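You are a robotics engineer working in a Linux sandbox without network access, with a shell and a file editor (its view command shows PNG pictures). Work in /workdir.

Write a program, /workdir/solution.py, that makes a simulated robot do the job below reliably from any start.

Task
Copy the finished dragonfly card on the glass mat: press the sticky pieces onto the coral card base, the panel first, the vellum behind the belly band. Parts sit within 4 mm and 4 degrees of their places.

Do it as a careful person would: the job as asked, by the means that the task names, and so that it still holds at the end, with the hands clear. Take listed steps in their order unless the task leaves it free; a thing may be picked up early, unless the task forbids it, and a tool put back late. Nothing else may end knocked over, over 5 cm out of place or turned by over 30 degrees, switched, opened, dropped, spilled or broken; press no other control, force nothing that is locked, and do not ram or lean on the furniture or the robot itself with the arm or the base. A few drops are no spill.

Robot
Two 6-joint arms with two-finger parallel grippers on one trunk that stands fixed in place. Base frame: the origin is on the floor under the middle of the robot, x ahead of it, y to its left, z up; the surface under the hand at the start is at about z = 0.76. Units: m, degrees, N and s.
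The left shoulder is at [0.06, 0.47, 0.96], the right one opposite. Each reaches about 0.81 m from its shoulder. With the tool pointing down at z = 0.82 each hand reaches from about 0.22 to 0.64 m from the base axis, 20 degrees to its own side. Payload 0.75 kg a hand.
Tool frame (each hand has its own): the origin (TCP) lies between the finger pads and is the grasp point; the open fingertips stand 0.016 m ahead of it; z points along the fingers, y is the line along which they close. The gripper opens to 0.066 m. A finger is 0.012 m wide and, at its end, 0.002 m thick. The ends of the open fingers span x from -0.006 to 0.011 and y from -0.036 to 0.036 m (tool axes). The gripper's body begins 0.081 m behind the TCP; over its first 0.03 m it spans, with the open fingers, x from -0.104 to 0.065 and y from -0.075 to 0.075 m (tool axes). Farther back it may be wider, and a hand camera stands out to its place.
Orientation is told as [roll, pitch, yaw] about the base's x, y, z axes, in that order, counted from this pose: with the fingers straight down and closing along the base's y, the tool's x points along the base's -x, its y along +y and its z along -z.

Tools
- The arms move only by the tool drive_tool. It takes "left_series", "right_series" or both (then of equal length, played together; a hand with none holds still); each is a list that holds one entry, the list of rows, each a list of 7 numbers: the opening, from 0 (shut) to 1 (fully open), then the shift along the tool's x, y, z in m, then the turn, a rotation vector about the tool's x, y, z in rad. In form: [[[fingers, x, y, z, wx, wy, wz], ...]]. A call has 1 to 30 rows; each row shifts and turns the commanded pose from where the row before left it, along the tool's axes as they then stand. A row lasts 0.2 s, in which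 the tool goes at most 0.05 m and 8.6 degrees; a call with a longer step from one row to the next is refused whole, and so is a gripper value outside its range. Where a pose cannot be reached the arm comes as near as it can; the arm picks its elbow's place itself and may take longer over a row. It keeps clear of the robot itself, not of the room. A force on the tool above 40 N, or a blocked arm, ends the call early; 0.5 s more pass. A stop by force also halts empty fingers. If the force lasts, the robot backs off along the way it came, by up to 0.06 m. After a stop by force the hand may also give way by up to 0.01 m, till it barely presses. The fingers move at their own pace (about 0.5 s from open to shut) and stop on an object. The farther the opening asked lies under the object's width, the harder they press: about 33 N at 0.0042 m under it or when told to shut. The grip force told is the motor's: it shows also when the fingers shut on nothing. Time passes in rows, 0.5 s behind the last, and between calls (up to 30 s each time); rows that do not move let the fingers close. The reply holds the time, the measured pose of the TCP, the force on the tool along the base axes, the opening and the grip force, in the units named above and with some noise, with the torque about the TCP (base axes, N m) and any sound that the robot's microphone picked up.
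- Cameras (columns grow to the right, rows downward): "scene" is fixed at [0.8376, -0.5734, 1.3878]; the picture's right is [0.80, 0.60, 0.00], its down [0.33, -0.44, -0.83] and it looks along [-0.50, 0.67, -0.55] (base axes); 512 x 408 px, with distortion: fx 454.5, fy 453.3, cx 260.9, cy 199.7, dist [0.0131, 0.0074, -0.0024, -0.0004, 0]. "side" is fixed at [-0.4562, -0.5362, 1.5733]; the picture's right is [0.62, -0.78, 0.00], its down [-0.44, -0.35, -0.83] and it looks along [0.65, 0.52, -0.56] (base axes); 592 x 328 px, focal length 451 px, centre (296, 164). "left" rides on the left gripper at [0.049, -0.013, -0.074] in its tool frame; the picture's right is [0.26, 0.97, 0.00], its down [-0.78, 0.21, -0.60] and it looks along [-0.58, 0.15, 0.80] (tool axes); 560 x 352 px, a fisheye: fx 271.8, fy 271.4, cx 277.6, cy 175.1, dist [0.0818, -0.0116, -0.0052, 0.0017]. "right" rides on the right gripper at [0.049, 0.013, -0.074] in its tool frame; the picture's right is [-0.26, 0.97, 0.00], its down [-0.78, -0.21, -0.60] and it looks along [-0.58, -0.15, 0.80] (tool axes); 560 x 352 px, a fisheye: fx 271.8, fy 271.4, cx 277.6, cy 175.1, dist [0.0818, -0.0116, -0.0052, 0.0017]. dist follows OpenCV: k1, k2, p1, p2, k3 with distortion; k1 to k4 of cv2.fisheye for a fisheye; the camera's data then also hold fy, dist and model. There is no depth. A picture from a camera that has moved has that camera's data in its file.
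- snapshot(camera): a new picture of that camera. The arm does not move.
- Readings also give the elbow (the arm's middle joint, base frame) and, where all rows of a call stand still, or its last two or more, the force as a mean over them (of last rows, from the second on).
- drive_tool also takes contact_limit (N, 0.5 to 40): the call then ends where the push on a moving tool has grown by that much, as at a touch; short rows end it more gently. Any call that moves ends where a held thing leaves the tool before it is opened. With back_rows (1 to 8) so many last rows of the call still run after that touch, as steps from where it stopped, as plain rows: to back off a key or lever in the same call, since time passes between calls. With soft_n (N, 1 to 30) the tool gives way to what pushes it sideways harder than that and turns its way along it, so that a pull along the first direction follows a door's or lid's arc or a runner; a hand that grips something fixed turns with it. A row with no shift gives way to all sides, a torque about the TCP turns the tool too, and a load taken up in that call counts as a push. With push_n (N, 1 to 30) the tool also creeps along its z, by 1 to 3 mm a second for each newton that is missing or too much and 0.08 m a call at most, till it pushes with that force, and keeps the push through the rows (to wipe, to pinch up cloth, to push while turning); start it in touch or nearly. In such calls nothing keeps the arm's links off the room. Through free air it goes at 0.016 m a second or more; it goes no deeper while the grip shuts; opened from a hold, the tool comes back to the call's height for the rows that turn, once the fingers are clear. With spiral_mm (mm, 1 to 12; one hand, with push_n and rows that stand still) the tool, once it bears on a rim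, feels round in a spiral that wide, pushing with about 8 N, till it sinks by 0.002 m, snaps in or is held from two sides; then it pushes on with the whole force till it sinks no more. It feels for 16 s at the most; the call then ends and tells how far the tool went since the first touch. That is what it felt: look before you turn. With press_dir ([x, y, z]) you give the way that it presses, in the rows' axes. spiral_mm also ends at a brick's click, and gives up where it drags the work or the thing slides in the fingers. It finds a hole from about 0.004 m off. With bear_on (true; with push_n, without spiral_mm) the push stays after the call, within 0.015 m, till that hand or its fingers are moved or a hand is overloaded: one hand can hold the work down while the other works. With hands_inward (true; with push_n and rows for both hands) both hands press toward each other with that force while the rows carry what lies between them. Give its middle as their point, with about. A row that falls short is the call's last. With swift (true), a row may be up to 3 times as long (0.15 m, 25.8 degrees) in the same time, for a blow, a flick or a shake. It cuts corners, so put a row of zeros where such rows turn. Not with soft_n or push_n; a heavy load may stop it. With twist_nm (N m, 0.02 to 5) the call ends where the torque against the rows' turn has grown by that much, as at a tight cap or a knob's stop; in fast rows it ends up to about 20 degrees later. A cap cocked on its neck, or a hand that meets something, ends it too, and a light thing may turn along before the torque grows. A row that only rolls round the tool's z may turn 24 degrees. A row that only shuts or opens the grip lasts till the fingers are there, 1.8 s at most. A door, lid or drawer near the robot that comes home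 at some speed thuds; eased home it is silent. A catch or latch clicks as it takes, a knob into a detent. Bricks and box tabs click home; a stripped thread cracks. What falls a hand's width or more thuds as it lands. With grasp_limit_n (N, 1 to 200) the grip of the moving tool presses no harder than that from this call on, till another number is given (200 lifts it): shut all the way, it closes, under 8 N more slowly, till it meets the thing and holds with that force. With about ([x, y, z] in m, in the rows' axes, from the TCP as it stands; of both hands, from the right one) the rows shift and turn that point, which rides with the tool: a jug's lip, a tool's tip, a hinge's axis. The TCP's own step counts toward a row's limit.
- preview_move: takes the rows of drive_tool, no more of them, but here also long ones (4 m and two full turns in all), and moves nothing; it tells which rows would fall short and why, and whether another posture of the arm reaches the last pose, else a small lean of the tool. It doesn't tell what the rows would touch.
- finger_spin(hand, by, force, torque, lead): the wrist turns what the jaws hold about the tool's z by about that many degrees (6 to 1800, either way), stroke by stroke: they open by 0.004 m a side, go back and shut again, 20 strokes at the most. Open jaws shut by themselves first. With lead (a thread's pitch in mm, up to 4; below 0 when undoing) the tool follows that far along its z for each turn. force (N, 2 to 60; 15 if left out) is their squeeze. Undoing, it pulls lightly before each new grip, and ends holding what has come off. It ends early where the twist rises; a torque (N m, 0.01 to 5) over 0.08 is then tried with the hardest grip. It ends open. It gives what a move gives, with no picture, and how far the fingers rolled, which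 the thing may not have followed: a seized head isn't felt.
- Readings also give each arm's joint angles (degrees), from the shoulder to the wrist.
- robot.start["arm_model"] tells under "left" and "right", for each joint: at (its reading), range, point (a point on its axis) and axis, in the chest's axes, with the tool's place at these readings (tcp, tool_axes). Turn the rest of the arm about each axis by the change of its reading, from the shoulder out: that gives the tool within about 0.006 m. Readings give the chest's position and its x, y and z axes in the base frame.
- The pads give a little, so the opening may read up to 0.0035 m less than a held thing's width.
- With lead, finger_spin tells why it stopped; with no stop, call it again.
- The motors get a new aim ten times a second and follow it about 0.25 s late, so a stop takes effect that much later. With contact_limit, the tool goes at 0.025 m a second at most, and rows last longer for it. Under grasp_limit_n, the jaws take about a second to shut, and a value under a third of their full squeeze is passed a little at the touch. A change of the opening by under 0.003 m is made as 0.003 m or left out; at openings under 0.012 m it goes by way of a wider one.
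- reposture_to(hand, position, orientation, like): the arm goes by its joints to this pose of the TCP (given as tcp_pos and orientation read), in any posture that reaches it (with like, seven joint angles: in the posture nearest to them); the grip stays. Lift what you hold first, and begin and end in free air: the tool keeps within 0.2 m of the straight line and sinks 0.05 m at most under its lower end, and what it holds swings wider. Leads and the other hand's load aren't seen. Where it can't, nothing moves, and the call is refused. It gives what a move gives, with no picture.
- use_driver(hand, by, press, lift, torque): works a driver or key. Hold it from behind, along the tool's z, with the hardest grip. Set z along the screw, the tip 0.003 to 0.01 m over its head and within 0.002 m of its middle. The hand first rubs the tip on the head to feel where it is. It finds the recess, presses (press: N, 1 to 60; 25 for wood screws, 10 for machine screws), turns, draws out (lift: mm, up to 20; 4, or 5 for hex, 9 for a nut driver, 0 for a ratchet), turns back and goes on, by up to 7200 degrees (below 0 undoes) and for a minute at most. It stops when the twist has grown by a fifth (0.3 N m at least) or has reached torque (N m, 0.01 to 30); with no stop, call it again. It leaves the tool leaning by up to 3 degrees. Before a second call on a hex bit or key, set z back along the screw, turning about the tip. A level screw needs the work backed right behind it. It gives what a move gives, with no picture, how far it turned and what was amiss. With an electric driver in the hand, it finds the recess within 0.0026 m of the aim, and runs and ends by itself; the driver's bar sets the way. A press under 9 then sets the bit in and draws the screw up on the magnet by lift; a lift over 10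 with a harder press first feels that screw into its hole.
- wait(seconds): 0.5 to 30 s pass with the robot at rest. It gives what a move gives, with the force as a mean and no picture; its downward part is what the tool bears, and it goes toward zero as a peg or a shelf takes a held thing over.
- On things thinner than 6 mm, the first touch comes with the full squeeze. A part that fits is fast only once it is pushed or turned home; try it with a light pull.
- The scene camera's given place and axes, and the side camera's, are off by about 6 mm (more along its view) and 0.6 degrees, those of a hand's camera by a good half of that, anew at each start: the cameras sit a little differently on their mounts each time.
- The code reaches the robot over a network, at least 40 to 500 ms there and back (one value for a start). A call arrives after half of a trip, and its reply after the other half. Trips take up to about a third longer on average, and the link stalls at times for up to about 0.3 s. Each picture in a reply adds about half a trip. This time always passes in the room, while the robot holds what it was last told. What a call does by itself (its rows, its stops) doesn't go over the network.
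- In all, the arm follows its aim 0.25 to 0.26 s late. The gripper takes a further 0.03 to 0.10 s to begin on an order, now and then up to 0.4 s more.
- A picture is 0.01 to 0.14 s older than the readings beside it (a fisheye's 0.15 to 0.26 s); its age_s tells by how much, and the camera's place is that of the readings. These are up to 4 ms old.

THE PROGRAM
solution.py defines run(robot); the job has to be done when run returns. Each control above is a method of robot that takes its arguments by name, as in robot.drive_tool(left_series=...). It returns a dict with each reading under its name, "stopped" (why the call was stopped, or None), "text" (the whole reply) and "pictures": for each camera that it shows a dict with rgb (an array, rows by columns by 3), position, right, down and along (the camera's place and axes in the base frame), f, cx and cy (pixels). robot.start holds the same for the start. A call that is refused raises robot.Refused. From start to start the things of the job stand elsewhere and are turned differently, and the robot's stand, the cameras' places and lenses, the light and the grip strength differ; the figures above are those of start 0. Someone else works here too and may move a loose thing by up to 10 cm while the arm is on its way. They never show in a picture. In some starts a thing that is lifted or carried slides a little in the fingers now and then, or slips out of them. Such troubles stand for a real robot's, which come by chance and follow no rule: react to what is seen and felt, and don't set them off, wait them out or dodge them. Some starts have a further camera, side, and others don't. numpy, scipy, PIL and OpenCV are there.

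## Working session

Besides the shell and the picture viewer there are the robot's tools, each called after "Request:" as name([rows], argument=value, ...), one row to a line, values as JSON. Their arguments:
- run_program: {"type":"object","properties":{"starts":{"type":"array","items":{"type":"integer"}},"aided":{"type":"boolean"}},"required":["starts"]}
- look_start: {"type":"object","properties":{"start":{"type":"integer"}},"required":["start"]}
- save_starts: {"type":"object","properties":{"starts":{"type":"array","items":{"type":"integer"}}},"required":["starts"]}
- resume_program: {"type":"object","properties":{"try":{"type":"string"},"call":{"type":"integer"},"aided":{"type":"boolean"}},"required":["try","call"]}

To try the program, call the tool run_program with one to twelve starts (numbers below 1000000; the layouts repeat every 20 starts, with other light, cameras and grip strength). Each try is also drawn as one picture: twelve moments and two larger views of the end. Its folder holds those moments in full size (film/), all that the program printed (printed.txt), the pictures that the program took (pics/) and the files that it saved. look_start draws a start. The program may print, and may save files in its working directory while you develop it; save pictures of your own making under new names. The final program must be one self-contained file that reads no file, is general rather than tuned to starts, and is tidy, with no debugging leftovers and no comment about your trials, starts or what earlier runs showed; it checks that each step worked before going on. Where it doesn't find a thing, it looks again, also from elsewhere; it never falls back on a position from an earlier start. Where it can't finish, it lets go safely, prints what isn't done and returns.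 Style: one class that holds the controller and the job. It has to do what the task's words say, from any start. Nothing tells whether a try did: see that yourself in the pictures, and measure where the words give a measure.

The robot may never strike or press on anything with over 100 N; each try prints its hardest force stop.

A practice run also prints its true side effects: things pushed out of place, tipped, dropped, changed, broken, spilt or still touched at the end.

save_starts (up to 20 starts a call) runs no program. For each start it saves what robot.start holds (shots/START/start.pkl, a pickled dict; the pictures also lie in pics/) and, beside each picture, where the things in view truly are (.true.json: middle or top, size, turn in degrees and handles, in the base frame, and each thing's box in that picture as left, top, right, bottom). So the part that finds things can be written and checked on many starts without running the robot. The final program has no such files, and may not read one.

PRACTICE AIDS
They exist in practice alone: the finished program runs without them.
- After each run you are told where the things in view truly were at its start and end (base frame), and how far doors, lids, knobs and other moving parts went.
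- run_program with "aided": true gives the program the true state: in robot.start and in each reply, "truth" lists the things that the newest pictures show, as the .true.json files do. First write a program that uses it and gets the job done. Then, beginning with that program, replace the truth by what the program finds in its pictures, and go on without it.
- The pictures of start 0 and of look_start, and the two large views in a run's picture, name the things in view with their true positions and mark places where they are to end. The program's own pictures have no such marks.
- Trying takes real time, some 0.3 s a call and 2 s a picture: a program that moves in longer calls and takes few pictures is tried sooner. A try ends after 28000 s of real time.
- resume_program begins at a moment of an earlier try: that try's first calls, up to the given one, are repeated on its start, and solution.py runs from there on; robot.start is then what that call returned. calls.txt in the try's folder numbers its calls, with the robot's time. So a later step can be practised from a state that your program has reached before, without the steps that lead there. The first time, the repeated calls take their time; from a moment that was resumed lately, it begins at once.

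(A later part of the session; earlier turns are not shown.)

```bash
cd /workdir; sed -n 330,740p job.py
```

```text
            arch = np.clip(POST_TOP + 12 * MM - carry(pose, HOUSING)[:, 2].min(), 0, room * part * (1 - part))
            path.append(self.inverse(hand, shift(z=arch) @ pose, angles))
        self.follow(hand, path)

    def cross(self, hand, goal, pace=20 * MM):
        """Go to a pose by a way that clears all that lies on the table."""
        start = self.stance(hand)[0]
        if start[2, 3] < CROSSING - 3 * MM:
            self.rise(hand, CROSSING - start[2, 3])
        self.line(hand, shift(z=max(0, CROSSING - goal[2, 3])) @ goal, pace)
        if goal[2, 3] < CROSSING - 3 * MM:
            self.line(hand, goal, 6 * MM)

    def settle(self, hand, goal, within=1 * MM):
        goal = self.nearest(hand, goal)
        for _ in range(6):
            miss = gap(self.stance(hand)[0], goal)
            if norm(miss[:3]) < within and norm(miss[3:]) < DEG:
                return
            self.line(hand, goal, 4 * MM)

    def rise(self, hand, height, pace=4 * MM):
        self.glide(hand, self.angles(hand) + SHOULDER * height / self.stance(hand)[1][2, 1], pace)

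    def alight(self, hand, goal, stalls=2):
        """Come down on a pose: the other joints are trimmed first, and the shoulder alone does the last bit."""
        for step in range(14):
            angles, end, miss = self.angles(hand), self.inverse(hand, goal), gap(goal, self.stance(hand)[0])
            if norm(miss[:2]) > 15 * MM or np.abs(end - angles).max() > 25 * DEG:
                raise InterruptedError(f'the {hand} hand did not come over its goal')
            height, near = miss[2], miss[2] < 2 * MM
            if height < 0.5 * MM or stalls == 0:
                return
            end[3:] = np.where(np.abs(end - angles)[3:] < 0.7 * DEG, angles[3:], end[3:])
            pose, jacobian = self.stance(hand, end)
            end[:3] += np.linalg.solve(jacobian[:3, :3], gap(pose, goal)[:3])
            astray = (np.abs(end - angles) * np.maximum(norm(jacobian[:3], axis=0), 0.1) > 0.6 * MM) & (SHOULDER == 0)
            if astray.any() and step < 5 and not near:
                end += SHOULDER * min(height, 5 * MM) / jacobian[2, 1]
                self.glide(hand, np.where(astray | (SHOULDER == 1), end, angles), 3 * MM)
            else:
                self.rise(hand, -height if near else -0.65 * height, 3 * MM)
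                stalls -= near and (self.angles(hand) - angles)[1] < 0.03 * DEG

    def bear_down(self, hand, force):
        """Bend each joint's spring by its share of a downward force at the fingertips; gives the way back."""
        angles, jacobian = self.angles(hand), self.stance(hand)[1]
        bend = -force * jacobian[2] / STIFFNESS - SHOULDER * 2 * MM / jacobian[2, 1]
        self.follow(hand, angles + np.outer([0.1, 0.3, 0.6, 1], bend), free=False)
        return angles + np.outer([1, 0.6, 0.3, 0], bend)

    @contextmanager
    def bearing_down(self, hand, force):
        way_back = self.bear_down(hand, force)
        yield
        self.follow(hand, way_back, free=False)
        self.rise(hand, 12 * MM)

    def set_grip(self, hand, opening, force=200):
        arm = self.arms[hand]
        arm.grip = float(np.clip(opening / FULL_OPENING, 0, 1))
        self.command(hand, [arm.aim], grasp_limit_n=force)
        return self.now[hand + '_gripper_width']

    def open_wide(self, hand):
        if self.arms[hand].grip < 1:
            self.set_grip(hand, FULL_OPENING)

    def reposture(self, hand, goal):
        """Go to a pose by the robot's own move, after which its commanded pose is known exactly."""
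        tool = goal @ shift(*-TIP)
        orientation = Rotation.from_matrix(tool[:3, :3] * [-1, 1, -1]).as_euler('xyz', degrees=True)
        like = np.insert(np.degrees(self.inverse(hand, goal)), 2, 0)
        self.now = self.robot.reposture_to(hand=hand, position=tool[:3, 3].tolist(),
                                           orientation=orientation.tolist(), like=like.tolist())
        self.arms[hand].aim = goal

    # ---------------------------------------------------------------- what is known of hands and things

    def add_unknown(self, name, doubt):
        self.slots[name] = slice(len(self.doubt), len(self.doubt) + 6)
        self.doubt = np.pad(self.doubt, (0, 6))
        self.loosen(name, doubt)

    def loosen(self, name, doubt):
        slot = self.slots[name]
        self.doubt[slot, slot] += np.diag(np.square(doubt))

    def add_thing(self, name, outline, colours, thickness=0, place=(0, 0, 0), spots=(), seat=(0, 0), grip=(0, 0, 0),
                  width=0, depth=0, droop=0, overlaps=()):
        if isinstance(outline, str):
            corners = np.array([pair.split(',') for pair in outline.split()], float) * MM / 10
        else:
            corners = np.array([(1, 1), (-1, 1), (-1, -1), (1, -1)]) * outline * MM / 2
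        ring = np.vstack([corners, corners[:1]])
        along = np.r_[0, np.cumsum(norm(np.diff(ring, axis=0), axis=1))]
        marks = np.linspace(0, along[-1], 150, endpoint=False) + along[-1] / 300
        before, points, after = (np.column_stack([np.interp(marks + lead, along, ring[:, 0]),
                                                  np.interp(marks + lead, along, ring[:, 1]), 0 * marks])
                                 for lead in (-0.6 * MM, 0, 0.6 * MM))
        smooth = norm(after - before, axis=1) > 1.1 * MM
        tangents = unit(after - before)[smooth]
        self.things[name] = SimpleNamespace(
            name=name, corners=corners, colours=np.float32(colours), points=points[smooth], tangents=tangents,
            normals=np.cross(tangents, [0, 0, 1]), sides=tangents[:, :2] ** 2,
            thickness=thickness * MM, place=shift(*np.array(place) * MM),
            spots=[shift(x * MM, y * MM) for x, y in spots],
            seat=shift(seat[0] * MM, seat[1] * MM, POST_TOP - BOARD_TOP + thickness * MM),
            grip=shift(grip[0] * MM, grip[1] * MM) @ turn(z=grip[2] * DEG), width=width * MM, depth=depth * MM,
            droop=droop * MM, overlaps=overlaps, reach=6 if width else 13, pose=np.eye(4), holder=None, taken_at=None,
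            astray=False)
        self.add_unknown(name, np.zeros(6))

    def put(self, name, pose, doubt, holder=None):
        """Start afresh on a thing's pose, which counts from its holder's hand or from the base."""
        slot = self.slots[name]
        self.doubt[slot, :] = self.doubt[:, slot] = 0
        self.loosen(name, doubt)
        self.things[name].pose, self.things[name].holder = pose, holder

    def where(self, name):
        thing = self.things[name]
        return self.stance(thing.holder)[0] @ thing.pose if thing.holder else thing.pose

    def place_of(self, name):
        return self.where('card') @ self.things[name].place

    def laid_flat(self, name):
        """A part's pose, made level and brought to the height of its place."""
        pose = levelled(self.where(name))
        return shift(z=self.place_of(name)[2, 3] - pose[2, 3]) @ pose

    def over_card(self, name):
        middle = (inv(self.where('card')) @ self.where(name))[:2, 3]
        return np.all(np.abs(middle) < self.things['card'].corners[0] + 12 * MM)

    def in_place(self, name, within):
        """Whether a part lies within so many millimetres and degrees of its place."""
        miss = step_of(inv(self.place_of(name)) @ self.where(name))
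        return norm(miss[:2]) < within * MM and abs(miss[5]) < within * DEG

    def correct(self, change):
        for hand, arm in self.arms.items():
            arm.offsets = arm.offsets + change[self.slots[hand, 'joints']]
            arm.mount = arm.mount @ pose_of(change[self.slots[hand, 'camera']])
        for name, thing in self.things.items():
            thing.pose = thing.pose @ pose_of(change[self.slots[name]])

    # ---------------------------------------------------------------- seeing

    def snap(self, hand):
        return self.make_view(hand, self.robot.snapshot(camera=hand)['pictures'][hand])

    def make_view(self, hand, picture):
        """A picture with the arms' readings, a mask of what the fingers leave clear, and its shadows lifted."""
        view = SimpleNamespace(hand=hand, lens=picture, rgb=picture['rgb'].astype(np.float32),
                               angles={h: self.angles(h) for h in HANDS}, opening=self.now[hand + '_gripper_width'])
        hidden = np.zeros(view.rgb.shape[:2], np.uint8)
        corners = np.array(FINGER_SHADOW) * MM + [0, view.opening / 2, 0]
        ring = np.linspace(corners, np.roll(corners, -1, axis=0), 8, axis=1).reshape(-1, 3)
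        for side in ([1, 1, 1], [1, -1, 1]):
            pixels = self.project(view, carry(inv(self.arms[hand].mount), ring * side))
            cv2.fillPoly(hidden, [np.int32(pixels + 0.5)], 1)
        view.clear = np.float32(1 - cv2.dilate(hidden, np.ones((5, 5))))
        light, share = (cv2.GaussianBlur(image, (0, 0), 8) for image in (view.rgb.max(axis=2) * view.clear, view.clear))
        view.even = view.rgb * (150 / (light / (share + 1e-3) + 12))[..., None]
        self.loosen((hand, 'joints'), np.array([0.03, 0.03, 0.03, 0.1, 0.1, 0.1]) * DEG)
        return view

    def without(self, view, *names):
        """The same view, with what these things cover left out."""
        clear = view.clear.copy()
        for thing in (self.things[name] for name in names):
            pixels = self.project(view, carry(inv(self.camera(view)) @ self.seen_at(view, thing), thing.points))
            cv2.fillPoly(clear, [np.int32(pixels + 0.5)], 0)
            cv2.polylines(clear, [np.int32(pixels + 0.5)], True, 0, 3)
        return SimpleNamespace(**{**vars(view), 'clear': clear})

    def camera(self, view):
        return self.stance(view.hand, view.angles[view.hand])[0] @ self.arms[view.hand].mount

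    def seen_at(self, view, thing):
        return self.stance(thing.holder, view.angles[thing.holder])[0] @ thing.pose if thing.holder else thing.pose

    @staticmethod
    def project(view, points):
        """Pixels of points that are given in the fisheye camera's frame."""
        lens = view.lens
        radius = norm(points[..., :2], axis=-1) + 1e-12
        angle = np.minimum(np.arctan2(radius, points[..., 2]), 1.3)
        scale = angle * np.polyval([*lens['dist'][::-1], 1], angle ** 2) / radius
        return points[..., :2] * scale[..., None] * [lens['f'], lens['fy']] + [lens['cx'], lens['cy']]

    @staticmethod
    def sample(image, pixels):
        pixels = pixels.astype(np.float32)
        return cv2.remap(image, pixels[..., 0], pixels[..., 1], cv2.INTER_LINEAR)

    @staticmethod
    def mixes(thing):
        """A thing that has gone astray may lie on any ground, so all its colour mixes are tried."""
        return thing.colours if thing.astray else thing.colours[:1]

    def find_edges(self, view, thing, reach):
        """Across each point of the outline, the steepest fall in the thing's colour within reach."""
        pose = inv(self.camera(view)) @ self.seen_at(view, thing)
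        pixels, ahead, outward = (self.project(view, carry(pose, thing.points + 1e-4 * lead))
                                  for lead in (0, thing.tangents, thing.normals))
        ahead = unit(ahead - pixels)
        across = ahead[:, ::-1] * [-1, 1]
        across *= np.sign(np.sum(across * (outward - pixels), axis=1, keepdims=True))
        offsets = np.arange(-reach - 1.5, reach + 1.6, 0.5)
        probes = pixels[:, None] + offsets[:, None] * across[:, None]
        colours = sum(self.sample(view.even, probes + side * ahead[:, None]) for side in (-1, 0, 1)) / 3
        profile = colours @ self.mixes(thing).T
        free = self.sample(view.clear, probes) > 0.99
        if thing.holder and thing.droop:
            free[thing.points[:, 0] < 0] = False
        fall = np.where(free[:, :-4] & free[:, 4:], (profile[:, :-4] - profile[:, 4:]).max(axis=2), np.nan)
        offsets = offsets[2:-2]
        best = np.nan_to_num(fall * np.exp(-0.5 * (offsets / (reach + 1)) ** 2))[:, 1:-1].argmax(axis=1) + 1
        before, peak, after = (fall[np.arange(len(best)), best + i] for i in (-1, 0, 1))
        bulge = 2 * peak - before - after
        found = (peak > 4) & (bulge > 1e-3) & (np.abs(before - after) < 2 * bulge)
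        if found.any():
            found &= peak > 0.25 * np.median(peak[found])
        miss = offsets[best][found] + 0.25 * (after - before)[found] / bulge[found]
        return SimpleNamespace(thing=thing, points=thing.points, sides=thing.sides, found=found, miss=miss,
                               across=across[found], pixels=pixels[found] + miss[:, None] * across[found],
                               in_view=np.isfinite(fall[:, len(offsets) // 2]))

    def find_pearls(self, view, thing, reach):
        """The brightest speck within reach of each pearl on the panel; it counts as ten points of an edge each way."""
        points = np.pad(np.array(PEARLS) * MM, ((0, 0), (0, 1)))
        expected = self.project(view, carry(inv(self.camera(view)) @ self.seen_at(view, thing), points))
        green = cv2.GaussianBlur(view.even[..., 1], (0, 0), 1)
        ring = cv2.circle(np.zeros((13, 13), np.uint8), (6, 6), 6, 1)
        specks = green * view.clear * (green - cv2.dilate(green, ring) > 6)
        steps = np.arange(-reach, reach + 0.1, 0.2)
        probes = np.float32(expected[:, None] + np.dstack(np.meshgrid(steps, steps)).reshape(-1, 2))
        light = cv2.remap(green, probes, None, cv2.INTER_CUBIC) * (self.sample(specks, probes) > 0)
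        pixels = probes[np.arange(len(points)), light.argmax(axis=1)]
        which, across = np.repeat(np.arange(len(points)), 20), np.tile(np.eye(2), (10 * len(points), 1))
        found, in_view = (light.max(axis=1) > 0)[which], self.sample(view.clear, expected[None])[0, which] > 0.99
        return SimpleNamespace(thing=thing, points=points[which], sides=across, found=found,
                               miss=norm(pixels - expected, axis=1)[which][found], across=across[found],
                               pixels=pixels[which][found], in_view=in_view)

    def edge_equations(self, view, edges):
        """How far the found edges lie from the expected ones, and how that hangs on each unknown."""
        camera, pose = self.camera(view), self.seen_at(view, edges.thing)
        points = carry(pose, edges.points[edges.found])
        miss, *nudged = (np.sum((edges.pixels - self.project(view, carry(inv(camera), points + nudge)))
                                * edges.across, axis=1) for nudge in np.vstack([np.zeros(3), 1e-5 * np.eye(3)]))
        slope = (miss - np.array(nudged)).T / 1e-5

        def about(origin, axes):
            return np.hstack([slope @ axes, np.cross(points - origin[:3, 3], slope) @ axes])

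        rows = np.zeros((len(points), len(self.doubt)))
        rows[:, self.slots[edges.thing.name]] += about(pose, pose[:3, :3])
        rows[:, self.slots[view.hand, 'camera']] -= about(camera, camera[:3, :3])
        for hand, sign in ((view.hand, -1), (edges.thing.holder, 1)):
            if hand:
                tool, jacobian = self.stance(hand, view.angles[hand])
                rows[:, self.slots[hand, 'joints']] += sign * about(tool, np.eye(3)) @ jacobian
        return rows, miss

    @staticmethod
    def support(edges, whole):
        """The share of the visible outline that the picture bears out, along the worse of the thing's two axes.

        Unless the whole pose is asked for, an axis whose edges are out of sight is left out.
        """
        hits = np.zeros(len(edges.points))
        hits[edges.found] = np.abs(edges.miss) < 0.9
        seen, least = edges.in_view @ edges.sides, np.maximum(0.2 * edges.sides.sum(axis=0), 6)
        shares = hits @ edges.sides / np.maximum(seen, least)
        return shares[whole | (seen >= least)].min(initial=shares.max())

    def shows_pattern(self, view, thing):
        """Lattice and lettering tell the band and the label from plain strips, and brightness from the mat's grid."""
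        inside = thing.points * np.array([[(0.8, 0.6, 0)], [(0.8, 0.3, 0)], [(0.8, 0, 0)]])
        pixels = self.project(view, carry(inv(self.camera(view)) @ self.seen_at(view, thing), inside))
        clear, light = self.sample(view.clear, pixels) > 0.99, view.rgb.max(axis=2)
        shades, lights = (self.sample(image, pixels)[clear] for image in (view.even[..., 1], light))
        return (clear.any() and np.ptp(np.percentile(shades, [10, 90])) > 13
                and np.median(lights) > 0.2 * np.percentile(light, 95))

    def fit(self, view, thing, reach=6, share=0.55, whole=False):
        """Fit hands and things to one outline (an iterated Kalman step); undone if the outline isn't there."""
        # The right camera sees the panel over the card, against which its edges hardly show.
        find = self.find_pearls if (view.hand, thing.name) == ('right', 'panel') else self.find_edges
        arms = [(arm, arm.offsets, arm.mount) for arm in self.arms.values()]
        poses = [(other, other.pose) for other in self.things.values()]
        total = np.zeros(len(self.doubt))
        for span in [r for r in (20, 13, 9, 6, 4, 3, 2, 2) if r <= reach]:
            edges = find(view, thing, span)
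            for _ in range(3):
                rows, miss = self.edge_equations(view, edges)
                pull = self.doubt @ (rows.T / (1 + (miss / (0.3 * span)) ** 2) / 0.8 ** 2)
                system = np.eye(len(total)) + pull @ rows
                change = np.linalg.solve(system, pull @ (miss + rows @ total)) - total
                self.correct(change)
                total += change
        patterned = thing.name not in ('band', 'label') or self.shows_pattern(view, thing)
        if patterned and self.support(find(view, thing, 2), whole) >= share:
            self.doubt = np.linalg.solve(system, self.doubt)
            self.doubt = (self.doubt + self.doubt.T) / 2
            return True
        for arm, offsets, mount in arms:
            arm.offsets, arm.mount = offsets, mount
        for other, pose in poses:
            other.pose = pose
        return False

    def search(self, view, thing, mix, plane, span, swing):
        """Slide and turn the outline over a plane; the three poses at which the picture's edges suit it best."""
        radius = norm(thing.corners, axis=1).max()
        grain = np.clip(radius / 45, 0.6 * MM, 2 * MM)
        size = int(radius / grain) + 2
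        xs, ys = (np.arange(-n, n + 1) * grain for n in (np.array(span) / grain).astype(int) + size)
        grid = carry(plane, np.stack([*np.meshgrid(xs, ys), np.zeros((len(ys), len(xs)))], axis=-1))
        pixels = self.project(view, carry(inv(self.camera(view)), grid))
        # The card is told from the panel, which is much like it, by the teal platform round it.
        image = np.minimum(view.even @ [1, -0.85, 0], 0) if thing.name == 'card' else view.even @ mix
        image = cv2.GaussianBlur(self.sample(np.float32(image), pixels), (0, 0), 1.2)
        clear = np.uint8(self.sample(view.clear, pixels) > 0.99)
        slope = np.dstack(np.gradient(image)[::-1]) * cv2.erode(clear, np.ones((5, 5)))[..., None]
        slope /= norm(slope, axis=2, keepdims=True) + 3
        yaws, scores = np.linspace(-swing, swing, 2 * int(swing * radius / grain / 2.5) + 3), []
        for yaw in yaws:
            cells = np.round(carry(turn(z=yaw), thing.points) / grain).astype(int) + size
            stencil = np.zeros((2 * size + 1, 2 * size + 1, 2), np.float32)
            np.add.at(stencil, (cells[:, 1], cells[:, 0]), -carry(turn(z=yaw), thing.normals)[:, :2] / len(cells))
            scores.append(cv2.matchTemplate(np.float32(slope), stencil, cv2.TM_CCORR))
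        turns, scores, poses = yaws[np.argmax(scores, axis=0)], np.max(scores, axis=0), []
        for _ in range(3):
            column, row = cv2.minMaxLoc(scores)[3]
            poses.append(plane @ shift(xs[column + size], ys[row + size]) @ turn(z=turns[row, column]))
            cv2.circle(scores, (column, row), 10, -1, cv2.FILLED)
        return poses

    def discover(self, view, name, planes, span, swing, doubt):
        """Search planes for a thing and fit it, a clear match before a fair one; if none fits, all stays as it was."""
        thing = self.things[name]
        known = thing.pose, self.doubt.copy()
        finds = [self.search(view, thing, mix, plane, span, swing) for mix, plane in product(self.mixes(thing), planes)]
        poses = [pose for rank in zip(*finds) for pose in rank]
        for share, pose in product((0.95, 0.85, self.fair_share(thing)), poses):
            self.put(name, inv(self.stance(thing.holder)[0]) @ pose if thing.holder else pose, doubt, thing.holder)
            if self.fit(view, thing, thing.reach, share, whole=not thing.holder):
                return True
        thing.pose, self.doubt = known
        return False

    @staticmethod
    def fair_share(thing):
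        """Less is asked of a held thing, which the fingers hide."""
        return 0.45 if thing.holder else 0.65

    def align_camera(self, view):
        """Find how the hand's camera sits by the outline of the hand's own fingers before something bright."""
        arm, points, tangents, normals = self.arms[view.hand], [], [], []
        for side in ([1, 1, 1], [1, -1, 1]):
            for start, end in np.array(FINGER_EDGES) * MM:
                line = np.linspace(start, end, int(norm(end - start) / (2.2 * MM)) + 4)
                points.append((line + [0, view.opening / 2, 0]) * side)
                tangents.append(np.tile(unit(end - start), (len(line), 1)) * side)
                normals.append(unit(line - np.array(FINGER_MIDDLE) * MM) * side)
        fingers = SimpleNamespace(name='fingers', colours=np.float32([(-1, 0, 0)]), points=np.vstack(points),
                                  tangents=np.vstack(tangents), normals=np.vstack(normals),
                                  pose=np.eye(4), holder=view.hand, droop=0, astray=False)
        fingers.sides = np.repeat(np.eye(2), len(fingers.points) // 2, axis=0)
        bare = SimpleNamespace(**{**vars(view), 'even': view.rgb, 'clear': np.ones_like(view.clear)})
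        image = cv2.GaussianBlur(np.log(view.rgb.max(axis=2) + 10), (0, 0), 1.5)
        steps = np.arange(-10, 10.1, 1) * MM
        shifts = np.stack(np.meshgrid(steps, steps, 1.8 * steps), axis=-1).reshape(-1, 1, 3)
        inside, outside = (self.sample(image, self.project(view, carry(inv(arm.mount), fingers.points + lead) - shifts))
                           for lead in (-1.5 * MM * fingers.normals, 1.5 * MM * fingers.normals))
        best = shifts[np.tanh(2 * (outside - inside)).sum(axis=1).argmax(), 0]
        # What earlier pictures have tied to the mount moves along with it.
        slot = self.slots[view.hand, 'camera']
        ties = self.doubt[:, slot][:, :3]
        change = ties @ np.linalg.solve(ties[slot][:3], best)
        self.correct(change)
        arm.aligned = self.fit(bare, fingers, 9, 0.55, whole=True)
        if not arm.aligned:
            self.correct(-change)
        return arm.aligned

    # ---------------------------------------------------------------- finding things

    def held(self):
        return [name for name, thing in self.things.items() if thing.holder]

    def lost(self, name):
        thing = self.things[name]
        return self.now[thing.holder + '_gripper_width'] < max(thing.width - 3 * MM, 0.5 * MM)

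    def lookouts(self, hand, y):
        """Views from above, beginning at this place across the table, each with the spot that it looks at."""
        side = 1 if hand == 'left' else -1
        for x, aside in ((0.39, 0), (0.39, 0.1), (0.39, -0.1), (0.45, 0.03), (0.33, -0.03), (0.39, 0.2), (0.39, -0.2)):
            spot = x, side * np.clip(side * y + aside, -0.12, 0.5)
            self.cross(hand, level(spot[0], spot[1] + side * 0.03, LOOKOUT) @ leaning(hand))
            yield self.without(self.snap(hand), *self.held()), spot

    def survey(self, hand, name, y, height, *apart):
        """Find one of the big flat things anew."""
        for view, spot in self.lookouts(hand, y):
```

```bash
cd /workdir; sed -n 740,1130p job.py
```

```text
        for view, spot in self.lookouts(hand, y):
            if self.discover(self.without(view, *apart), name, [level(*spot, height)], (0.18, 0.12), 35 * DEG,
                             spread(10, 0.1, 0.05, 3)):
                if self.arms[hand].aligned:
                    return
                self.cross(hand, shift(z=45 * MM) @ self.where(name) @ leaning(hand))
                if self.align_camera(self.snap(hand)):
                    return self.survey(hand, name, self.where(name)[1, 3], height, *apart)
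        raise RuntimeError(f'the {name} is not to be seen')

    def find_card(self):
        self.survey('right', 'card', self.where('card')[1, 3], CARD_TOP)

    def find_board(self):
        self.survey('right', 'board', self.where('card')[1, 3] - 0.24, BOARD_TOP)

    def see_card(self, view, reach=6):
        """The card has a little play on its platform, so it is fitted anew in each view of it."""
        view = self.without(view, *self.held())
        self.loosen('card', spread(0.7, 0, 0, 0.2))
        if self.fit(view, self.things['card'], reach):
            return True
        self.loosen('card', spread(4, 0, 0, 1))
        return self.fit(view, self.things['card'], 20, 0.8, whole=True)

    def see(self, view, name):
        """Fit a part that lies where it is expected, or near by."""
        thing = self.things[name]
        view = self.without(view, *thing.overlaps)
        span, swing, tilt = {'right': (0.01, 10, 0.5), 'left': (0.045, 20, 2), None: (0.03, 40, 2)}[thing.holder]
        self.loosen(name, spread(1.5, 0.3, 0.2, 1.5))
        return (self.fit(view, thing, thing.reach, self.fair_share(thing), whole=not thing.holder)
                or self.discover(view, name, [self.where(name)], (span, span), swing * DEG,
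                                 spread(2, 0.7 * tilt, tilt, 3)))

    def look_at(self, name):
        """Look at a part from close by, and at the card too if it lies there."""
        thing = self.things[name]
        above = shift(z=35 * MM) @ levelled(thing.pose) @ turn(z=step_of(thing.grip)[5] / 2)
        self.cross('right', above @ leaning('right'))
        self.open_wide('right')
        view = self.snap('right')
        if self.over_card(name) and not self.see_card(view):
            on_card = inv(self.where('card')) @ thing.pose
            self.find_card()
            self.put(name, self.where('card') @ on_card, spread(2, 1, 1, 2))
            raise InterruptedError('the card was not where it had been')
        return self.see(view, name)

    def look_at_seat(self, name):
        self.put(name, self.where('board') @ self.things[name].seat, spread(1.5, 0.3, 0.1, 1.5))
        return self.look_at(name)

    def find_topper(self, name):
        """Look where it was left, then on its post wherever the board now stands, then all over the table."""
        thing = self.things[name]
        if thing.taken_at is None:
            if self.look_at_seat(name):
                return
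            self.find_board()
            if self.look_at_seat(name):
                return
        elif not thing.astray and self.look_at(name):
            return
        thing.astray, last_seen = True, thing.pose[:2, 3]
        any_turn = np.pi / 2 if len(thing.corners) == 4 else np.pi
        self.open_wide('right')
        for view, spot in self.lookouts('right', last_seen[1]):
            if (self.find_fallen(view, name, last_seen, (0.05, 0.025), 35 * DEG)
                    or self.find_fallen(view, name, spot, (0.12, 0.14), any_turn)):
                self.loosen(name, spread(2, 4, 15, 2))
                if self.look_at(name):
                    return
        raise RuntimeError(f'the {name} is not to be seen')

    def find_fallen(self, view, name, middle, span, swing):
        """Search for a fallen topper, which may lie high, on the card or on a post, or low."""
        planes = [level(*middle, height + self.things[name].thickness) for height in (POST_TOP, BOARD_TOP - 2 * MM)]
        return self.discover(view, name, planes, span, swing, spread(3, 6, 6, 4))

    # ---------------------------------------------------------------- the panel

    @staticmethod
    def under_edge(panel, raised, pitch, opening, depth, hinge=PANEL_WIDTH):
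        """The left hand with its lower finger under the panel's left edge, which is raised about a hinge line."""
        inward, upward = hinge * (1 - np.cos(raised)), hinge * np.sin(raised)
        edge = panel @ shift(x=inward - PANEL_WIDTH / 2, z=upward - PANEL_THICKNESS)
        return edge @ turn(z=-90 * DEG) @ turn(x=-90 * DEG - pitch) @ shift(-PAD_MIDDLE, -opening / 2, depth)

    @staticmethod
    def tipped(panel, raised, hinge=PANEL_WIDTH):
        line = shift(x=hinge - PANEL_WIDTH / 2, z=-PANEL_THICKNESS)
        return panel @ line @ turn(y=raised) @ inv(line)

    def see_panel(self, reach):
        view = self.snap('left')
        if not self.fit(view, self.things['panel'], reach):
            raise InterruptedError('the panel was not where it had been')
        if reach > 9:
            self.see_card(self.without(view, 'panel'), reach)
        return self.where('panel')

    def pick_panel(self):
        """Slip a finger under the edge that juts out from its board, tip the panel up and pinch it."""
        opening, depth, hinge = 24 * MM, 10 * MM, PANEL_WIDTH - PANEL_OVERHANG
        self.open_wide('left')
        self.survey('left', 'panel', self.where('card')[1, 3] + 0.21, PANEL_TOP, 'card')
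        self.line('left', self.where('panel') @ shift(0.06, 0, 0.14) @ leaning('left'))
        panel = self.see_panel(13)
        beside = shift(0, 0.02, 0.07) @ self.under_edge(panel, 0, 40 * DEG, opening, depth)
        self.glide('left', self.inverse('left', beside))
        panel = self.see_panel(9)
        self.set_grip('left', opening)
        self.line('left', self.under_edge(panel, 0, PANEL_TILT, opening - 10 * MM, -12 * MM))
        panel = self.see_panel(6)
        self.settle('left', self.under_edge(panel, 0, PANEL_TILT, opening - 6 * MM, -8 * MM))
        self.settle('left', self.under_edge(panel, 0, PANEL_TILT, opening - 4 * MM, depth))
        self.trace('left', [self.under_edge(panel, raised, PANEL_TILT, opening, depth, hinge)
                            for raised in eased(9) * 18 * DEG])
        self.pinch_panel(self.under_edge(panel, PANEL_TILT, PANEL_TILT, PANEL_THICKNESS, depth, hinge),
                         self.tipped(panel, PANEL_TILT, hinge), 30 * MM)
        self.things['panel'].taken_at = self.stance('left')[0]

    def pinch_panel(self, pinch, panel, height):
        if self.set_grip('left', 0, 5) < 1 * MM:
            raise InterruptedError('the fingers missed the panel')
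        self.put('panel', inv(pinch) @ panel, spread(3, 0.5, 1, 2), 'left')
        self.line('left', shift(z=height) @ pinch, 6 * MM)
        self.set_grip('left', 0, 15)

    def watch_panel(self):
        """See panel and card with the right hand's camera, which waits beside the card."""
        view = self.snap('right')
        return self.see(view, 'panel') and self.see_card(self.without(view, 'panel'), 4)

    def tilted_over_card(self, height):
        """The left hand with the panel's right edge so high over its place, allowing for its slide on the way down."""
        goal = self.tipped(self.place_of('panel') @ self.allowance, PANEL_TILT)
        return shift(z=height) @ goal @ inv(self.things['panel'].pose)

    def aim_panel(self):
        """Bring the panel close over its place, as the right hand's camera sees it."""
        panel = self.things['panel']
        self.line('right', self.where('card') @ shift(0.09, 0, 0.14) @ leaning('right', 52 * DEG))
        if not self.see_card(self.without(self.snap('right'), 'panel'), 9):
            self.line('left', shift(z=panel.taken_at[2, 3] - self.stance('left')[0][2, 3]) @ self.stance('left')[0])
            self.line('left', panel.taken_at)
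            self.find_card()
            raise InterruptedError('the card was not where it had been')
        self.line('left', self.tilted_over_card(max(8 * MM, gap(self.tilted_over_card(0), self.stance('left')[0])[2])))
        self.line('left', self.tilted_over_card(8 * MM))
        for _ in range(2):
            seen = self.watch_panel()
            self.settle('left', self.tilted_over_card(5 * MM))
        if not seen:
            raise InterruptedError('panel and card were not seen together')

    def lay_panel(self, within=None):
        """Set its right edge on the card and let it down on the lower finger; take it up again if it sits amiss."""
        opening, pitch = 20 * MM, 50 * DEG
        self.alight('left', self.tilted_over_card(0))
        aim, finger = self.place_of('panel') @ self.allowance, carry(inv(self.things['panel'].pose), [PAD_MIDDLE, 0, 0])
        flat, depth = aim @ shift(y=finger[1]), finger[0] + PANEL_WIDTH / 2
        low = np.arcsin((depth * np.sin(pitch) + 2 * MM) / PANEL_WIDTH)
        way = [self.under_edge(flat, PANEL_TILT + (low - PANEL_TILT) * part, PANEL_TILT + (pitch - PANEL_TILT) * part,
                               opening, depth) for part in np.r_[0, eased(16)]]
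        self.set_grip('left', opening)
        self.put('panel', self.tipped(aim, low), spread(2, 0.5, 0.4, 2))
        self.trace('left', way)
        if within and not (self.watch_panel() and self.in_place('panel', within)):
            miss = step_of(inv(self.laid_flat('panel')) @ self.place_of('panel'))
            self.allowance = self.allowance @ pose_of(0.7 * miss)
            self.trace('left', way[::-1])
            self.pinch_panel(self.under_edge(flat, PANEL_TILT, PANEL_TILT, PANEL_THICKNESS, depth),
                             self.tipped(aim, PANEL_TILT), 8 * MM)
            return
        self.set_grip('right', 0, GRIP_FORCE)
        self.touch(levelled(self.where('panel') @ shift(x=52 * MM)), 35 * DEG)
        with self.bearing_down('right', 2):
            self.line('left', shift(y=depth + 6 * MM) @ self.stance('left')[0], 2 * MM)
        self.put('panel', self.place_of('panel'), spread(2, 0.1, 0.05, 2))
        self.park('left')

    def attach_panel(self, within):
        """Do the next thing that the panel needs; true once it is pressed on and seen in its place."""
        if not self.things['panel'].holder:
            if self.over_card('panel') and self.look_at('panel'):
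                if not self.in_place('panel', TOLERANCE):
                    raise RuntimeError('the panel has stuck beside its place')
                self.press('panel')
                return self.look_at('panel') and self.in_place('panel', TOLERANCE)
            self.pick_panel()
        self.aim_panel()
        self.lay_panel(within - 0.5)
        return False

    # ---------------------------------------------------------------- the toppers

    def raised(self, name, pose, height, slant):
        """A hand's pose raised by so much; with a limp strip it goes aslant, so that the free end stays put."""
        along = levelled(self.where(name))[:3, 0] * (self.things[name].droop > 0)
        return shift(*-slant * height * along) @ shift(z=height) @ pose

    def pick(self, name):
        """Take a topper by two edges, leaning the hand so that it also suits the topper's place."""
        thing = self.things[name]
        on_card = self.over_card(name)
        on_post = not on_card and thing.pose[2, 3] - thing.thickness > POST_TOP - 2 * MM
        liked = 30 * DEG if on_post or on_card else 14 * DEG

        def grip_at(lean, depth=0.0):
            grip = thing.pose @ thing.grip
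            half_level = grip @ pose_of(step_of(inv(grip) @ levelled(grip)) / 2)
            return shift(z=-depth) @ half_level @ leaning('right', lean)

        def strain(lean):
            goals = [grip_at(lean), self.place_of(name) @ inv(thing.pose) @ grip_at(lean)]
            tilt = sum(norm(gap(self.nearest('right', goal), goal)[3:]) for goal in goals)
            scrape = sum(max(0, POST_TOP + 12 * MM - carry(goal, HOUSING)[:, 2].min()) for goal in goals)
            return tilt + abs(lean - liked) / 10 + scrape * DEG / MM

        lean = min(np.radians([14, 18, 22, 26, 30, 33, 36]), key=strain)
        self.set_grip('right', thing.width + (16 if on_post else 10) * MM)
        self.line('right', grip_at(lean, -12 * MM), 8 * MM)
        if not self.fit(self.snap('right'), thing):
            thing.astray = True
            raise InterruptedError(f'the {name} was not where it had been')
        depth = thing.depth if on_post else thing.thickness + 0.5 * MM
        self.alight('right', grip_at(lean, depth), stalls=4 if on_post else 2)
        if not (on_post or on_card):
            self.bear_down('right', 1)
        if abs(self.set_grip('right', 0, GRIP_FORCE) - thing.width) > 2.5 * MM:
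            raise InterruptedError(f'the fingers missed the {name}')
        # The jaws centre and square what they take, so only the rest of the hand's miss is kept.
        miss = step_of(inv(thing.pose @ thing.grip) @ self.stance('right')[0] @ inv(leaning('right', lean)))
        thing.taken_at, thing.astray = self.stance('right')[0], False
        self.put(name, inv(thing.grip @ pose_of(miss * [1, 0, 1, 1, 1, 0]) @ leaning('right', lean)),
                 spread(1, 0.5, 0.5, 1.5), 'right')
        self.set_grip('right', 0, HOLD_FORCE)
        if thing.droop:
            # The glue lets go of the post only to a slow peel.
            self.trace('right', [self.raised(name, thing.taken_at, z, 0.35) for z in np.linspace(0, 12 * MM, 36)])
        self.line('right', self.raised(name, thing.taken_at, 22 * MM + thing.droop + thing.depth / 2, 0.35), 3 * MM)
        if self.lost(name):
            raise InterruptedError(f'the {name} did not come along')

    def release_pose(self, name):
        """The hand over a held topper's place, with topper and fingertips just clear of the card."""
        thing, place = self.things[name], self.place_of(name)
        pose = self.nearest('right', place @ inv(thing.pose))
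        pose = shift(*gap(pose @ thing.pose, place)[:2]) @ pose
        tips = carry(pose, np.outer([-1, 1], [0, thing.width / 2 + 5 * MM, 0]))
        lowest = min(tips[:, 2].min() - 0.7 * MM, carry(pose @ thing.pose, thing.points)[:, 2].min() - thing.thickness)
        return shift(z=place[2, 3] - thing.thickness + 0.8 * MM - lowest) @ pose

    def hover(self, name, height, slant, pace):
        """Bring a held topper over its place and check on the card."""
        self.line('right', self.raised(name, self.release_pose(name), height, slant), pace)
        view = self.snap('right')
        if not self.see_card(view):
            self.find_card()
            raise InterruptedError('the card was not where it had been')
        return view

    def lay(self, name, within):
        """Look how the topper sits in the fingers, bring it down and let go, unless it has landed amiss."""
        thing = self.things[name]
        self.see(self.hover(name, 22 * MM + thing.droop, 0.65, 12 * MM), name)
        if thing.droop:
            # Its glue takes at the first touch, so the aim is settled before the hanging end comes down.
            self.hover(name, thing.droop, 0.3, 4 * MM)
            self.settle('right', self.raised(name, self.release_pose(name), thing.droop, 0.3))
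            self.line('right', self.raised(name, self.release_pose(name), 3 * MM, 0.3), 3 * MM)
            self.settle('right', self.raised(name, self.release_pose(name), 2 * MM, 0))
        else:
            self.see(self.hover(name, 9 * MM, 0, 4 * MM), name)
            self.alight('right', self.release_pose(name))
            if not self.in_place(name, within - 0.5):
                return self.rise('right', 15 * MM, 2 * MM)
        self.put(name, self.laid_flat(name), spread(1.5, 0.3, 0.5, 1.5))
        self.set_grip('right', thing.width + 8 * MM, HOLD_FORCE)
        self.rise('right', 15 * MM)

    def touch(self, spot, lean=30 * DEG):
        goal = spot @ leaning('right', lean)
        if self.stance('right')[0][2, 3] < goal[2, 3] + 6 * MM:
            self.rise('right', 10 * MM)
        self.line('right', shift(z=12 * MM) @ goal)
        self.alight('right', shift(z=1 * MM) @ goal)

    def press(self, name):
        """Press with the shut fingertips, which must come to bear at the height of the part's top."""
        self.set_grip('right', 0, GRIP_FORCE)
        for spot in self.things[name].spots:
            spot = self.laid_flat(name) @ spot
            self.touch(spot)
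            with self.bearing_down('right', PRESS_FORCE):
                self.now = self.robot.wait(seconds=1.5)
                sunk = spot[2, 3] - self.stance('right')[0][2, 3]
            if sunk > 3.5 * MM:
                raise InterruptedError(f'the fingertips did not bear on the {name}')

    def attach_topper(self, name, within):
        """Do the next thing that this topper needs; true once it is pressed on and seen in its place."""
        thing = self.things[name]
        if not thing.holder:
            self.find_topper(name)
            if self.in_place(name, TOLERANCE if thing.droop else within):
                self.press(name)
                return self.look_at(name) and self.in_place(name, TOLERANCE if thing.droop else LOOSEST)
            self.pick(name)
        self.lay(name, within)
        return False

    # ---------------------------------------------------------------- the job

    def park(self, hand):
        side = 1 if hand == 'left' else -1
        self.line(hand, shift(0, side * 0.02, 0.08) @ self.stance(hand)[0])
        aside = level(0.38, self.where('card')[1, 3] + 0.04 + side * 0.24, PARKED)
        self.glide(hand, self.inverse(hand, aside @ leaning(hand)))

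    def recover(self):
        """After a step that went wrong: note what has left the fingers, and draw empty hands back."""
        for name in self.held():
            thing = self.things[name]
            if self.lost(name):
                pose = levelled(self.where(name))
                self.put(name, shift(z=CARD_TOP + thing.thickness - pose[2, 3]) @ pose, spread(3, 5, 2, 3))
                thing.astray = True
        busy = [self.things[name].holder for name in self.held()]
        if 'right' not in busy:
            self.set_grip('right', self.now['right_gripper_width'] + 8 * MM, HOLD_FORCE)
            self.rise('right', 25 * MM)
        if 'left' not in busy and self.stance('left')[0][2, 3] < LOOKOUT - 0.05:
            self.set_grip('left', 20 * MM)
            self.line('left', shift(y=25 * MM) @ self.stance('left')[0], 2 * MM)
            self.park('left')

    def attach(self, name):
        troubled = False
        for attempt in range(TRIES):
            within = min(TIGHTEST + 0.25 * max(0, attempt - 1), LOOSEST)
            try:
                if troubled:
                    self.recover()
                troubled = False
                if self.attach_panel(within) if name == 'panel' else self.attach_topper(name, within):
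                    return
            except InterruptedError as trouble:
                print(f'Working on the {name}: {trouble}.')
                troubled = True
        raise RuntimeError(f'the {name} could not be brought to its place')

    def give_up(self):
        """Set down what is held, the panel on the card and a topper where it was taken, and let go."""
        self.recover()
        if self.things['panel'].holder:
            self.line('left', self.tilted_over_card(8 * MM))
            self.lay_panel()
        for name in self.held():
            thing = self.things[name]
            above = shift(z=25 * MM + thing.droop) @ thing.taken_at
            self.rise('right', gap(self.stance('right')[0], above)[2])
            self.line('right', above)
            self.line('right', thing.taken_at, 3 * MM)
            self.put(name, self.where(name), spread(3, 3, 2, 3))
            self.recover()

    def work(self):
        to_do = list(PARTS)
        try:
            self.reposture('left', level(0.38, 0.3, PARKED) @ leaning('left'))
            self.reposture('right', level(0.39, -0.03, LOOKOUT) @ leaning('right'))
            self.find_card()
            while to_do:
                if to_do[0] == 'vellum':
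                    self.find_board()
                self.attach(to_do[0])
                to_do.pop(0)
            print('The card is finished.')
        except (RuntimeError, InterruptedError, self.robot.Refused) as trouble:
            print(f'Stopped: {trouble}. Not done: {", ".join(to_do)}.')
            with suppress(InterruptedError, self.robot.Refused):
                self.give_up()
        with suppress(InterruptedError, self.robot.Refused):
            self.park('right')


def run(robot):
    CardMaker(robot).work()
```

```bash
cd /workdir; cat spy.py; cat t88.py; cat mk.sh; ls runs | tail -30 | tr '\n' ' '
```

```text
# ======== development wrapper ========
import pickle, copy, traceback, glob, sys, time
T0=time.time(); LIMIT=50*60
np.set_printoptions(precision=2, suppress=True, linewidth=200)
TN={'card':'coral card base','board':'topper board','panel':'embossed coral panel','vellum':'vellum strip','band':'pearled belly band','label':'sentiment label','butterfly':'die-cut butterfly','small dragonfly':'small dragonfly','large dragonfly':'large dragonfly'}
def show(T): return np.r_[T[:3,3]*1e3,Rotation.from_matrix(T[:3,:3]).as_euler('xyz',degrees=True)]
def mmdeg(g): return np.r_[g[:3]/MM,g[3:]/DEG]
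def fmt(v,p=1): return '['+' '.join(f'{x:.{p}f}' for x in v)+']'
def overlay(m,view,things,k=1.5):
    im=cv2.resize(view.lens['rgb'],None,fx=k,fy=k,interpolation=cv2.INTER_CUBIC)
    for t in things:
        t=m.things[t] if isinstance(t,str) else t
        for u in m.project(view,carry(inv(m.camera(view))@m.seen_at(view,t),t.points)):
            cv2.circle(im,tuple(int(round(v*k+(k-1)/2)) for v in u),1,(0,255,0),-1)
    return im
def state(m): return dict(arms=copy.deepcopy({h:{k:v for k,v in vars(a).items() if k in('aim','grip','slack','slack_doubt','offsets','mount','aligned')} for h,a in m.arms.items()}),
    things=copy.deepcopy({n:{k:v for k,v in vars(t).items() if k not in('points','tangents','normals','corners','spots','seat','grip','place','name','width','depth','droop','thickness','colour','colours','reach','overlaps','sides')} for n,t in m.things.items()}),doubt=m.doubt.astype(np.float64))
class Spy:
    def __init__(s,robot): s.r=robot; s.start=robot.start; s.Refused=robot.Refused; s.log=[('start',{},robot.start,None)]; s.m=None; s.truth={}; s.notes=[]; s.note(robot.start)
    def note(s,r):
        for t in r.get('truth') or []:
            o=s.truth.get(t['name']); s.truth[t['name']]=t
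            if o and t['name'] in('topper board','card platform','panel board') and norm(np.subtract(o['centre'],t['centre']))>.004: s.say('TRUTH MOVED',t['name'],o['centre'],o['yaw'],t['centre'],t['yaw'],loud=True)
    def say(s,*a,loud=False):
        line=f'{len(s.log)-1} '+' '.join(str(x) for x in a); s.notes.append(line)
        if loud: print(line)
    def tr(s,n):
        t=s.truth.get(TN[n]); return t and f"T{t['centre']} {t['yaw']} t{t['tilt']}"
    def __getattr__(s,n):
        def call(**kw):
            if time.time()-T0>LIMIT: raise TimeoutError('real time')
            r=getattr(s.r,n)(**kw)
            st=state(s.m) if s.m else None
            if st and n!='snapshot' and len(s.log)%1: st['doubt']=None
            s.log.append((n,kw,r,st)); s.note(r)
            if r.get('stopped'): s.say('STOPPED',r['stopped'])
            return r
        return call
    def dump(s):
        pickle.dump(s.log,open('log.pkl','wb')); open('notes.txt','w').write('\n'.join(s.notes)+'\n')
class Dev(CardMaker):
    keep=True
    def say(m,*a,**k): m.robot.say(*a,**k)
    def support(m,edges,whole):
        view,thing=m.cur,edges.thing
        m.last=CardMaker.support(edges,whole); m.shot=overlay(m,view,[thing]) if m.keep else None; m.lastpose=m.seen_at(view,thing); return m.last
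    def fit(m,view,thing,*a,**k):
        m.cur=view; m.last=-1; m.lastpose=m.seen_at(view,thing); m.shot=view.lens['rgb']; before=m.seen_at(view,thing); ok=super().fit(view,thing,*a,**k); n=thing.name
        if not ok and len(a)>1 and a[1]>=.85: return ok
        m.say('  fit',view.hand[0],n,'ok' if ok else 'FAIL','%.2f'%m.last,fmt(show(m.lastpose)),'d',fmt(mmdeg(step_of(inv(before)@m.lastpose))),m.robot.tr(n) if n in TN else '')
        if m.keep: cv2.imwrite('o%03d_%s%s.jpg'%(len(m.robot.log)-1,n[:5].strip(),'' if ok else '_FAIL'),m.shot[...,::-1])
        return ok
    def alight(m,h,goal,**k):
        i=len(m.robot.log); super().alight(h,goal,**k); m.say('  alight',len(m.robot.log)-i,fmt(mmdeg(gap(goal,m.stance(h)[0]))))
    def in_place(m,n,within):
        ok=super().in_place(n,within); m.say(' in_place',n,ok,fmt(mmdeg(step_of(inv(m.place_of(n))@m.where(n))))); return ok
    def set_grip(m,h,o,*a,**k):
        w=super().set_grip(h,o,*a,**k); m.say('  grip',h[0],'%.1f'%(o/MM),'->',w,m.now[h+'_grasp_force']); return w
    @contextmanager
    def bearing_down(m,h,F):
        T=m.stance(h)[0]
        with super().bearing_down(h,F):
            yield
            m.say('  bear',F,fmt(mmdeg(gap(T,m.stance(h)[0]))),'z %.1f'%((m.stance(h)[0][2,3]-m.where('card')[2,3])/MM),m.now.get(h+'_mean force'))
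    def recover(m):
        m.say('RECOVER'); super().recover()
for _n in ('attach','peel','pick','lay','press','find_topper','survey','pick_panel','aim_panel','lay_panel','give_up','park'):
    def _w(n):
        def f(m,*a,**k): m.say(n,*[x for x in a if isinstance(x,str)],'t=%.0f'%m.now['time_s']); return getattr(CardMaker,n)(m,*a,**k)
        return f
    if hasattr(CardMaker,_n): setattr(Dev,_n,_w(_n))
def load(run):
    d=sorted(glob.glob(f'/workdir/runs/{run}*'))[0]; L=pickle.load(open(d+'/log.pkl','rb'))
    spy=Spy(SimpleNamespace(start=L[0][2],Refused=KeyError)); m=Dev(spy); m.keep=False; spy.m=m; return L,m
def restore(m,L,i,j=None):
    m.now=[r for n,k,r,s in L[:i+1] if 'left_tcp_pos' in r][-1]; st=copy.deepcopy(L[i if j is None else j][3])
    for h,a in m.arms.items(): vars(a).update(st['arms'][h])
    for n,t in st['things'].items(): vars(m.things[n]).update({k:v for k,v in t.items() if k!='colour'})
    m.doubt=st['doubt']
    if L[i][0]=='snapshot' and L[i][1]['camera'] in HANDS:
        h=L[i][1]['camera']; return m.make_view(h,L[i][2]['pictures'][h])
def snaps(L): return [i for i,l in enumerate(L) if l[0]=='snapshot']
def resume(robot,run,i):
    L,m=load(run); spy=Spy(robot); spy.m=m; m.robot=spy; m.keep=True; restore(m,L,i+1 if i+1<len(L) else i); spy.log=L[:i+1]
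    for h,a in m.arms.items(): a.aim,a.grip=L[i][3]['arms'][h]['aim'],L[i][3]['arms'][h]['grip']
    for l in L[:i+1]: spy.note(l[2])
    if 'left_tcp_pos' in robot.start: m.now=robot.start
    else: m.now=[r for n,k,r,s in L[:i+1] if 'left_tcp_pos' in r][-1]
    return spy,m
def verdict(spy):
    c=spy.truth.get(TN['card']); out=[]
    if not c: return ''
    C=shift(*c['centre'])@turn(z=c['yaw']*DEG)
    for n in PARTS:
        t=spy.truth.get(TN[n])
        if t: d=carry(inv(C),np.array(t['centre']))[:2]/MM-PARTS[n]['place'][:2]; out.append(f"{n[:5]}({d[0]:.0f},{d[1]:.0f},{t['yaw']-c['yaw']:.0f})")
    return ' '.join(out)
_print=print
def run(robot):
    global print
    spy=Spy(robot); m=Dev(spy); spy.m=m
    def print(*a): 'TRUTH' in str(a) or spy.notes.append(f'{len(spy.log)-1} PRINT '+' '.join(map(str,a))); _print(len(spy.log)-1,*a)
    try: m.work()
    except TimeoutError: _print('CUT OFF BY MY TIME GUARD')
    finally: spy.dump(); _print(len(spy.log),'calls',m.now['time_s'],'s',verdict(spy))
import glob,re,sys,numpy as np,collections
R=collections.defaultdict(list)
for d in sorted(sum((glob.glob(f'runs/{a}*') for a in sys.argv[1:]),[])):
    try: N=open(d+'/notes.txt').read().split('\n')
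    except: continue
    seen=set()
    for i,l in enumerate(N):
        m=re.search(r'\d pick (.*) t=',l)
        if not m or m.group(1) in seen: continue
        n=m.group(1); seen.add(n); seg=N[i+1:i+22]
        al=[x for x in seg if ' alight ' in x]; gr=[x for x in seg if 'grip r 0.0' in x]
        if not al or not gr: continue
        a=np.array(re.search(r'\[(.*)\]',al[0]).group(1).split(),float); w=float(gr[0].split('->')[1].split()[0])*1e3
        held=[x for x in seg[seg.index(gr[0]):] if f'fit r {n} ok' in x]
        dd=np.array(re.search(r' d \[(.*?)\]',held[0]).group(1).split(),float) if held else np.full(6,np.nan)
        R[n].append(np.r_[int(al[0].split()[2]),a,w,dd[:3]])
        if any('missed' in x for x in seg[:8]) or np.abs(a[:2]).max()>3 or a[2]>1.2 or np.abs(a[3:]).max()>2.5: print(d[5:],l,'|',al[0].strip(),'w',w,dd,'MISSED' if any('missed' in x for x in seg[:8]) else '')
np.set_printoptions(precision=2,suppress=True,linewidth=200)
for n,r in R.items(): r=np.array(r); print(n,len(r),'\n  mean',np.nanmean(r,0),'\n  std ',np.nanstd(r,0))
#!/bin/bash
# mk.sh addon 'extra python'
cat job.py spy.py $1 > solution.py; echo "$2" >> solution.py; python -c "import solution"
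057_start48 057_start49 057_start50 057_start51 057_start52 057_start53 058_start3 058_start49 058_start50 058_start54 058_start55 058_start56 058_start57 058_start58 058_start59 058_start61 058_start62 058_start63 059_start100 059_start101 059_start102 059_start103 059_start104 059_start105 059_start106 059_start107 059_start108 059_start109 059_start110 059_start111 
```

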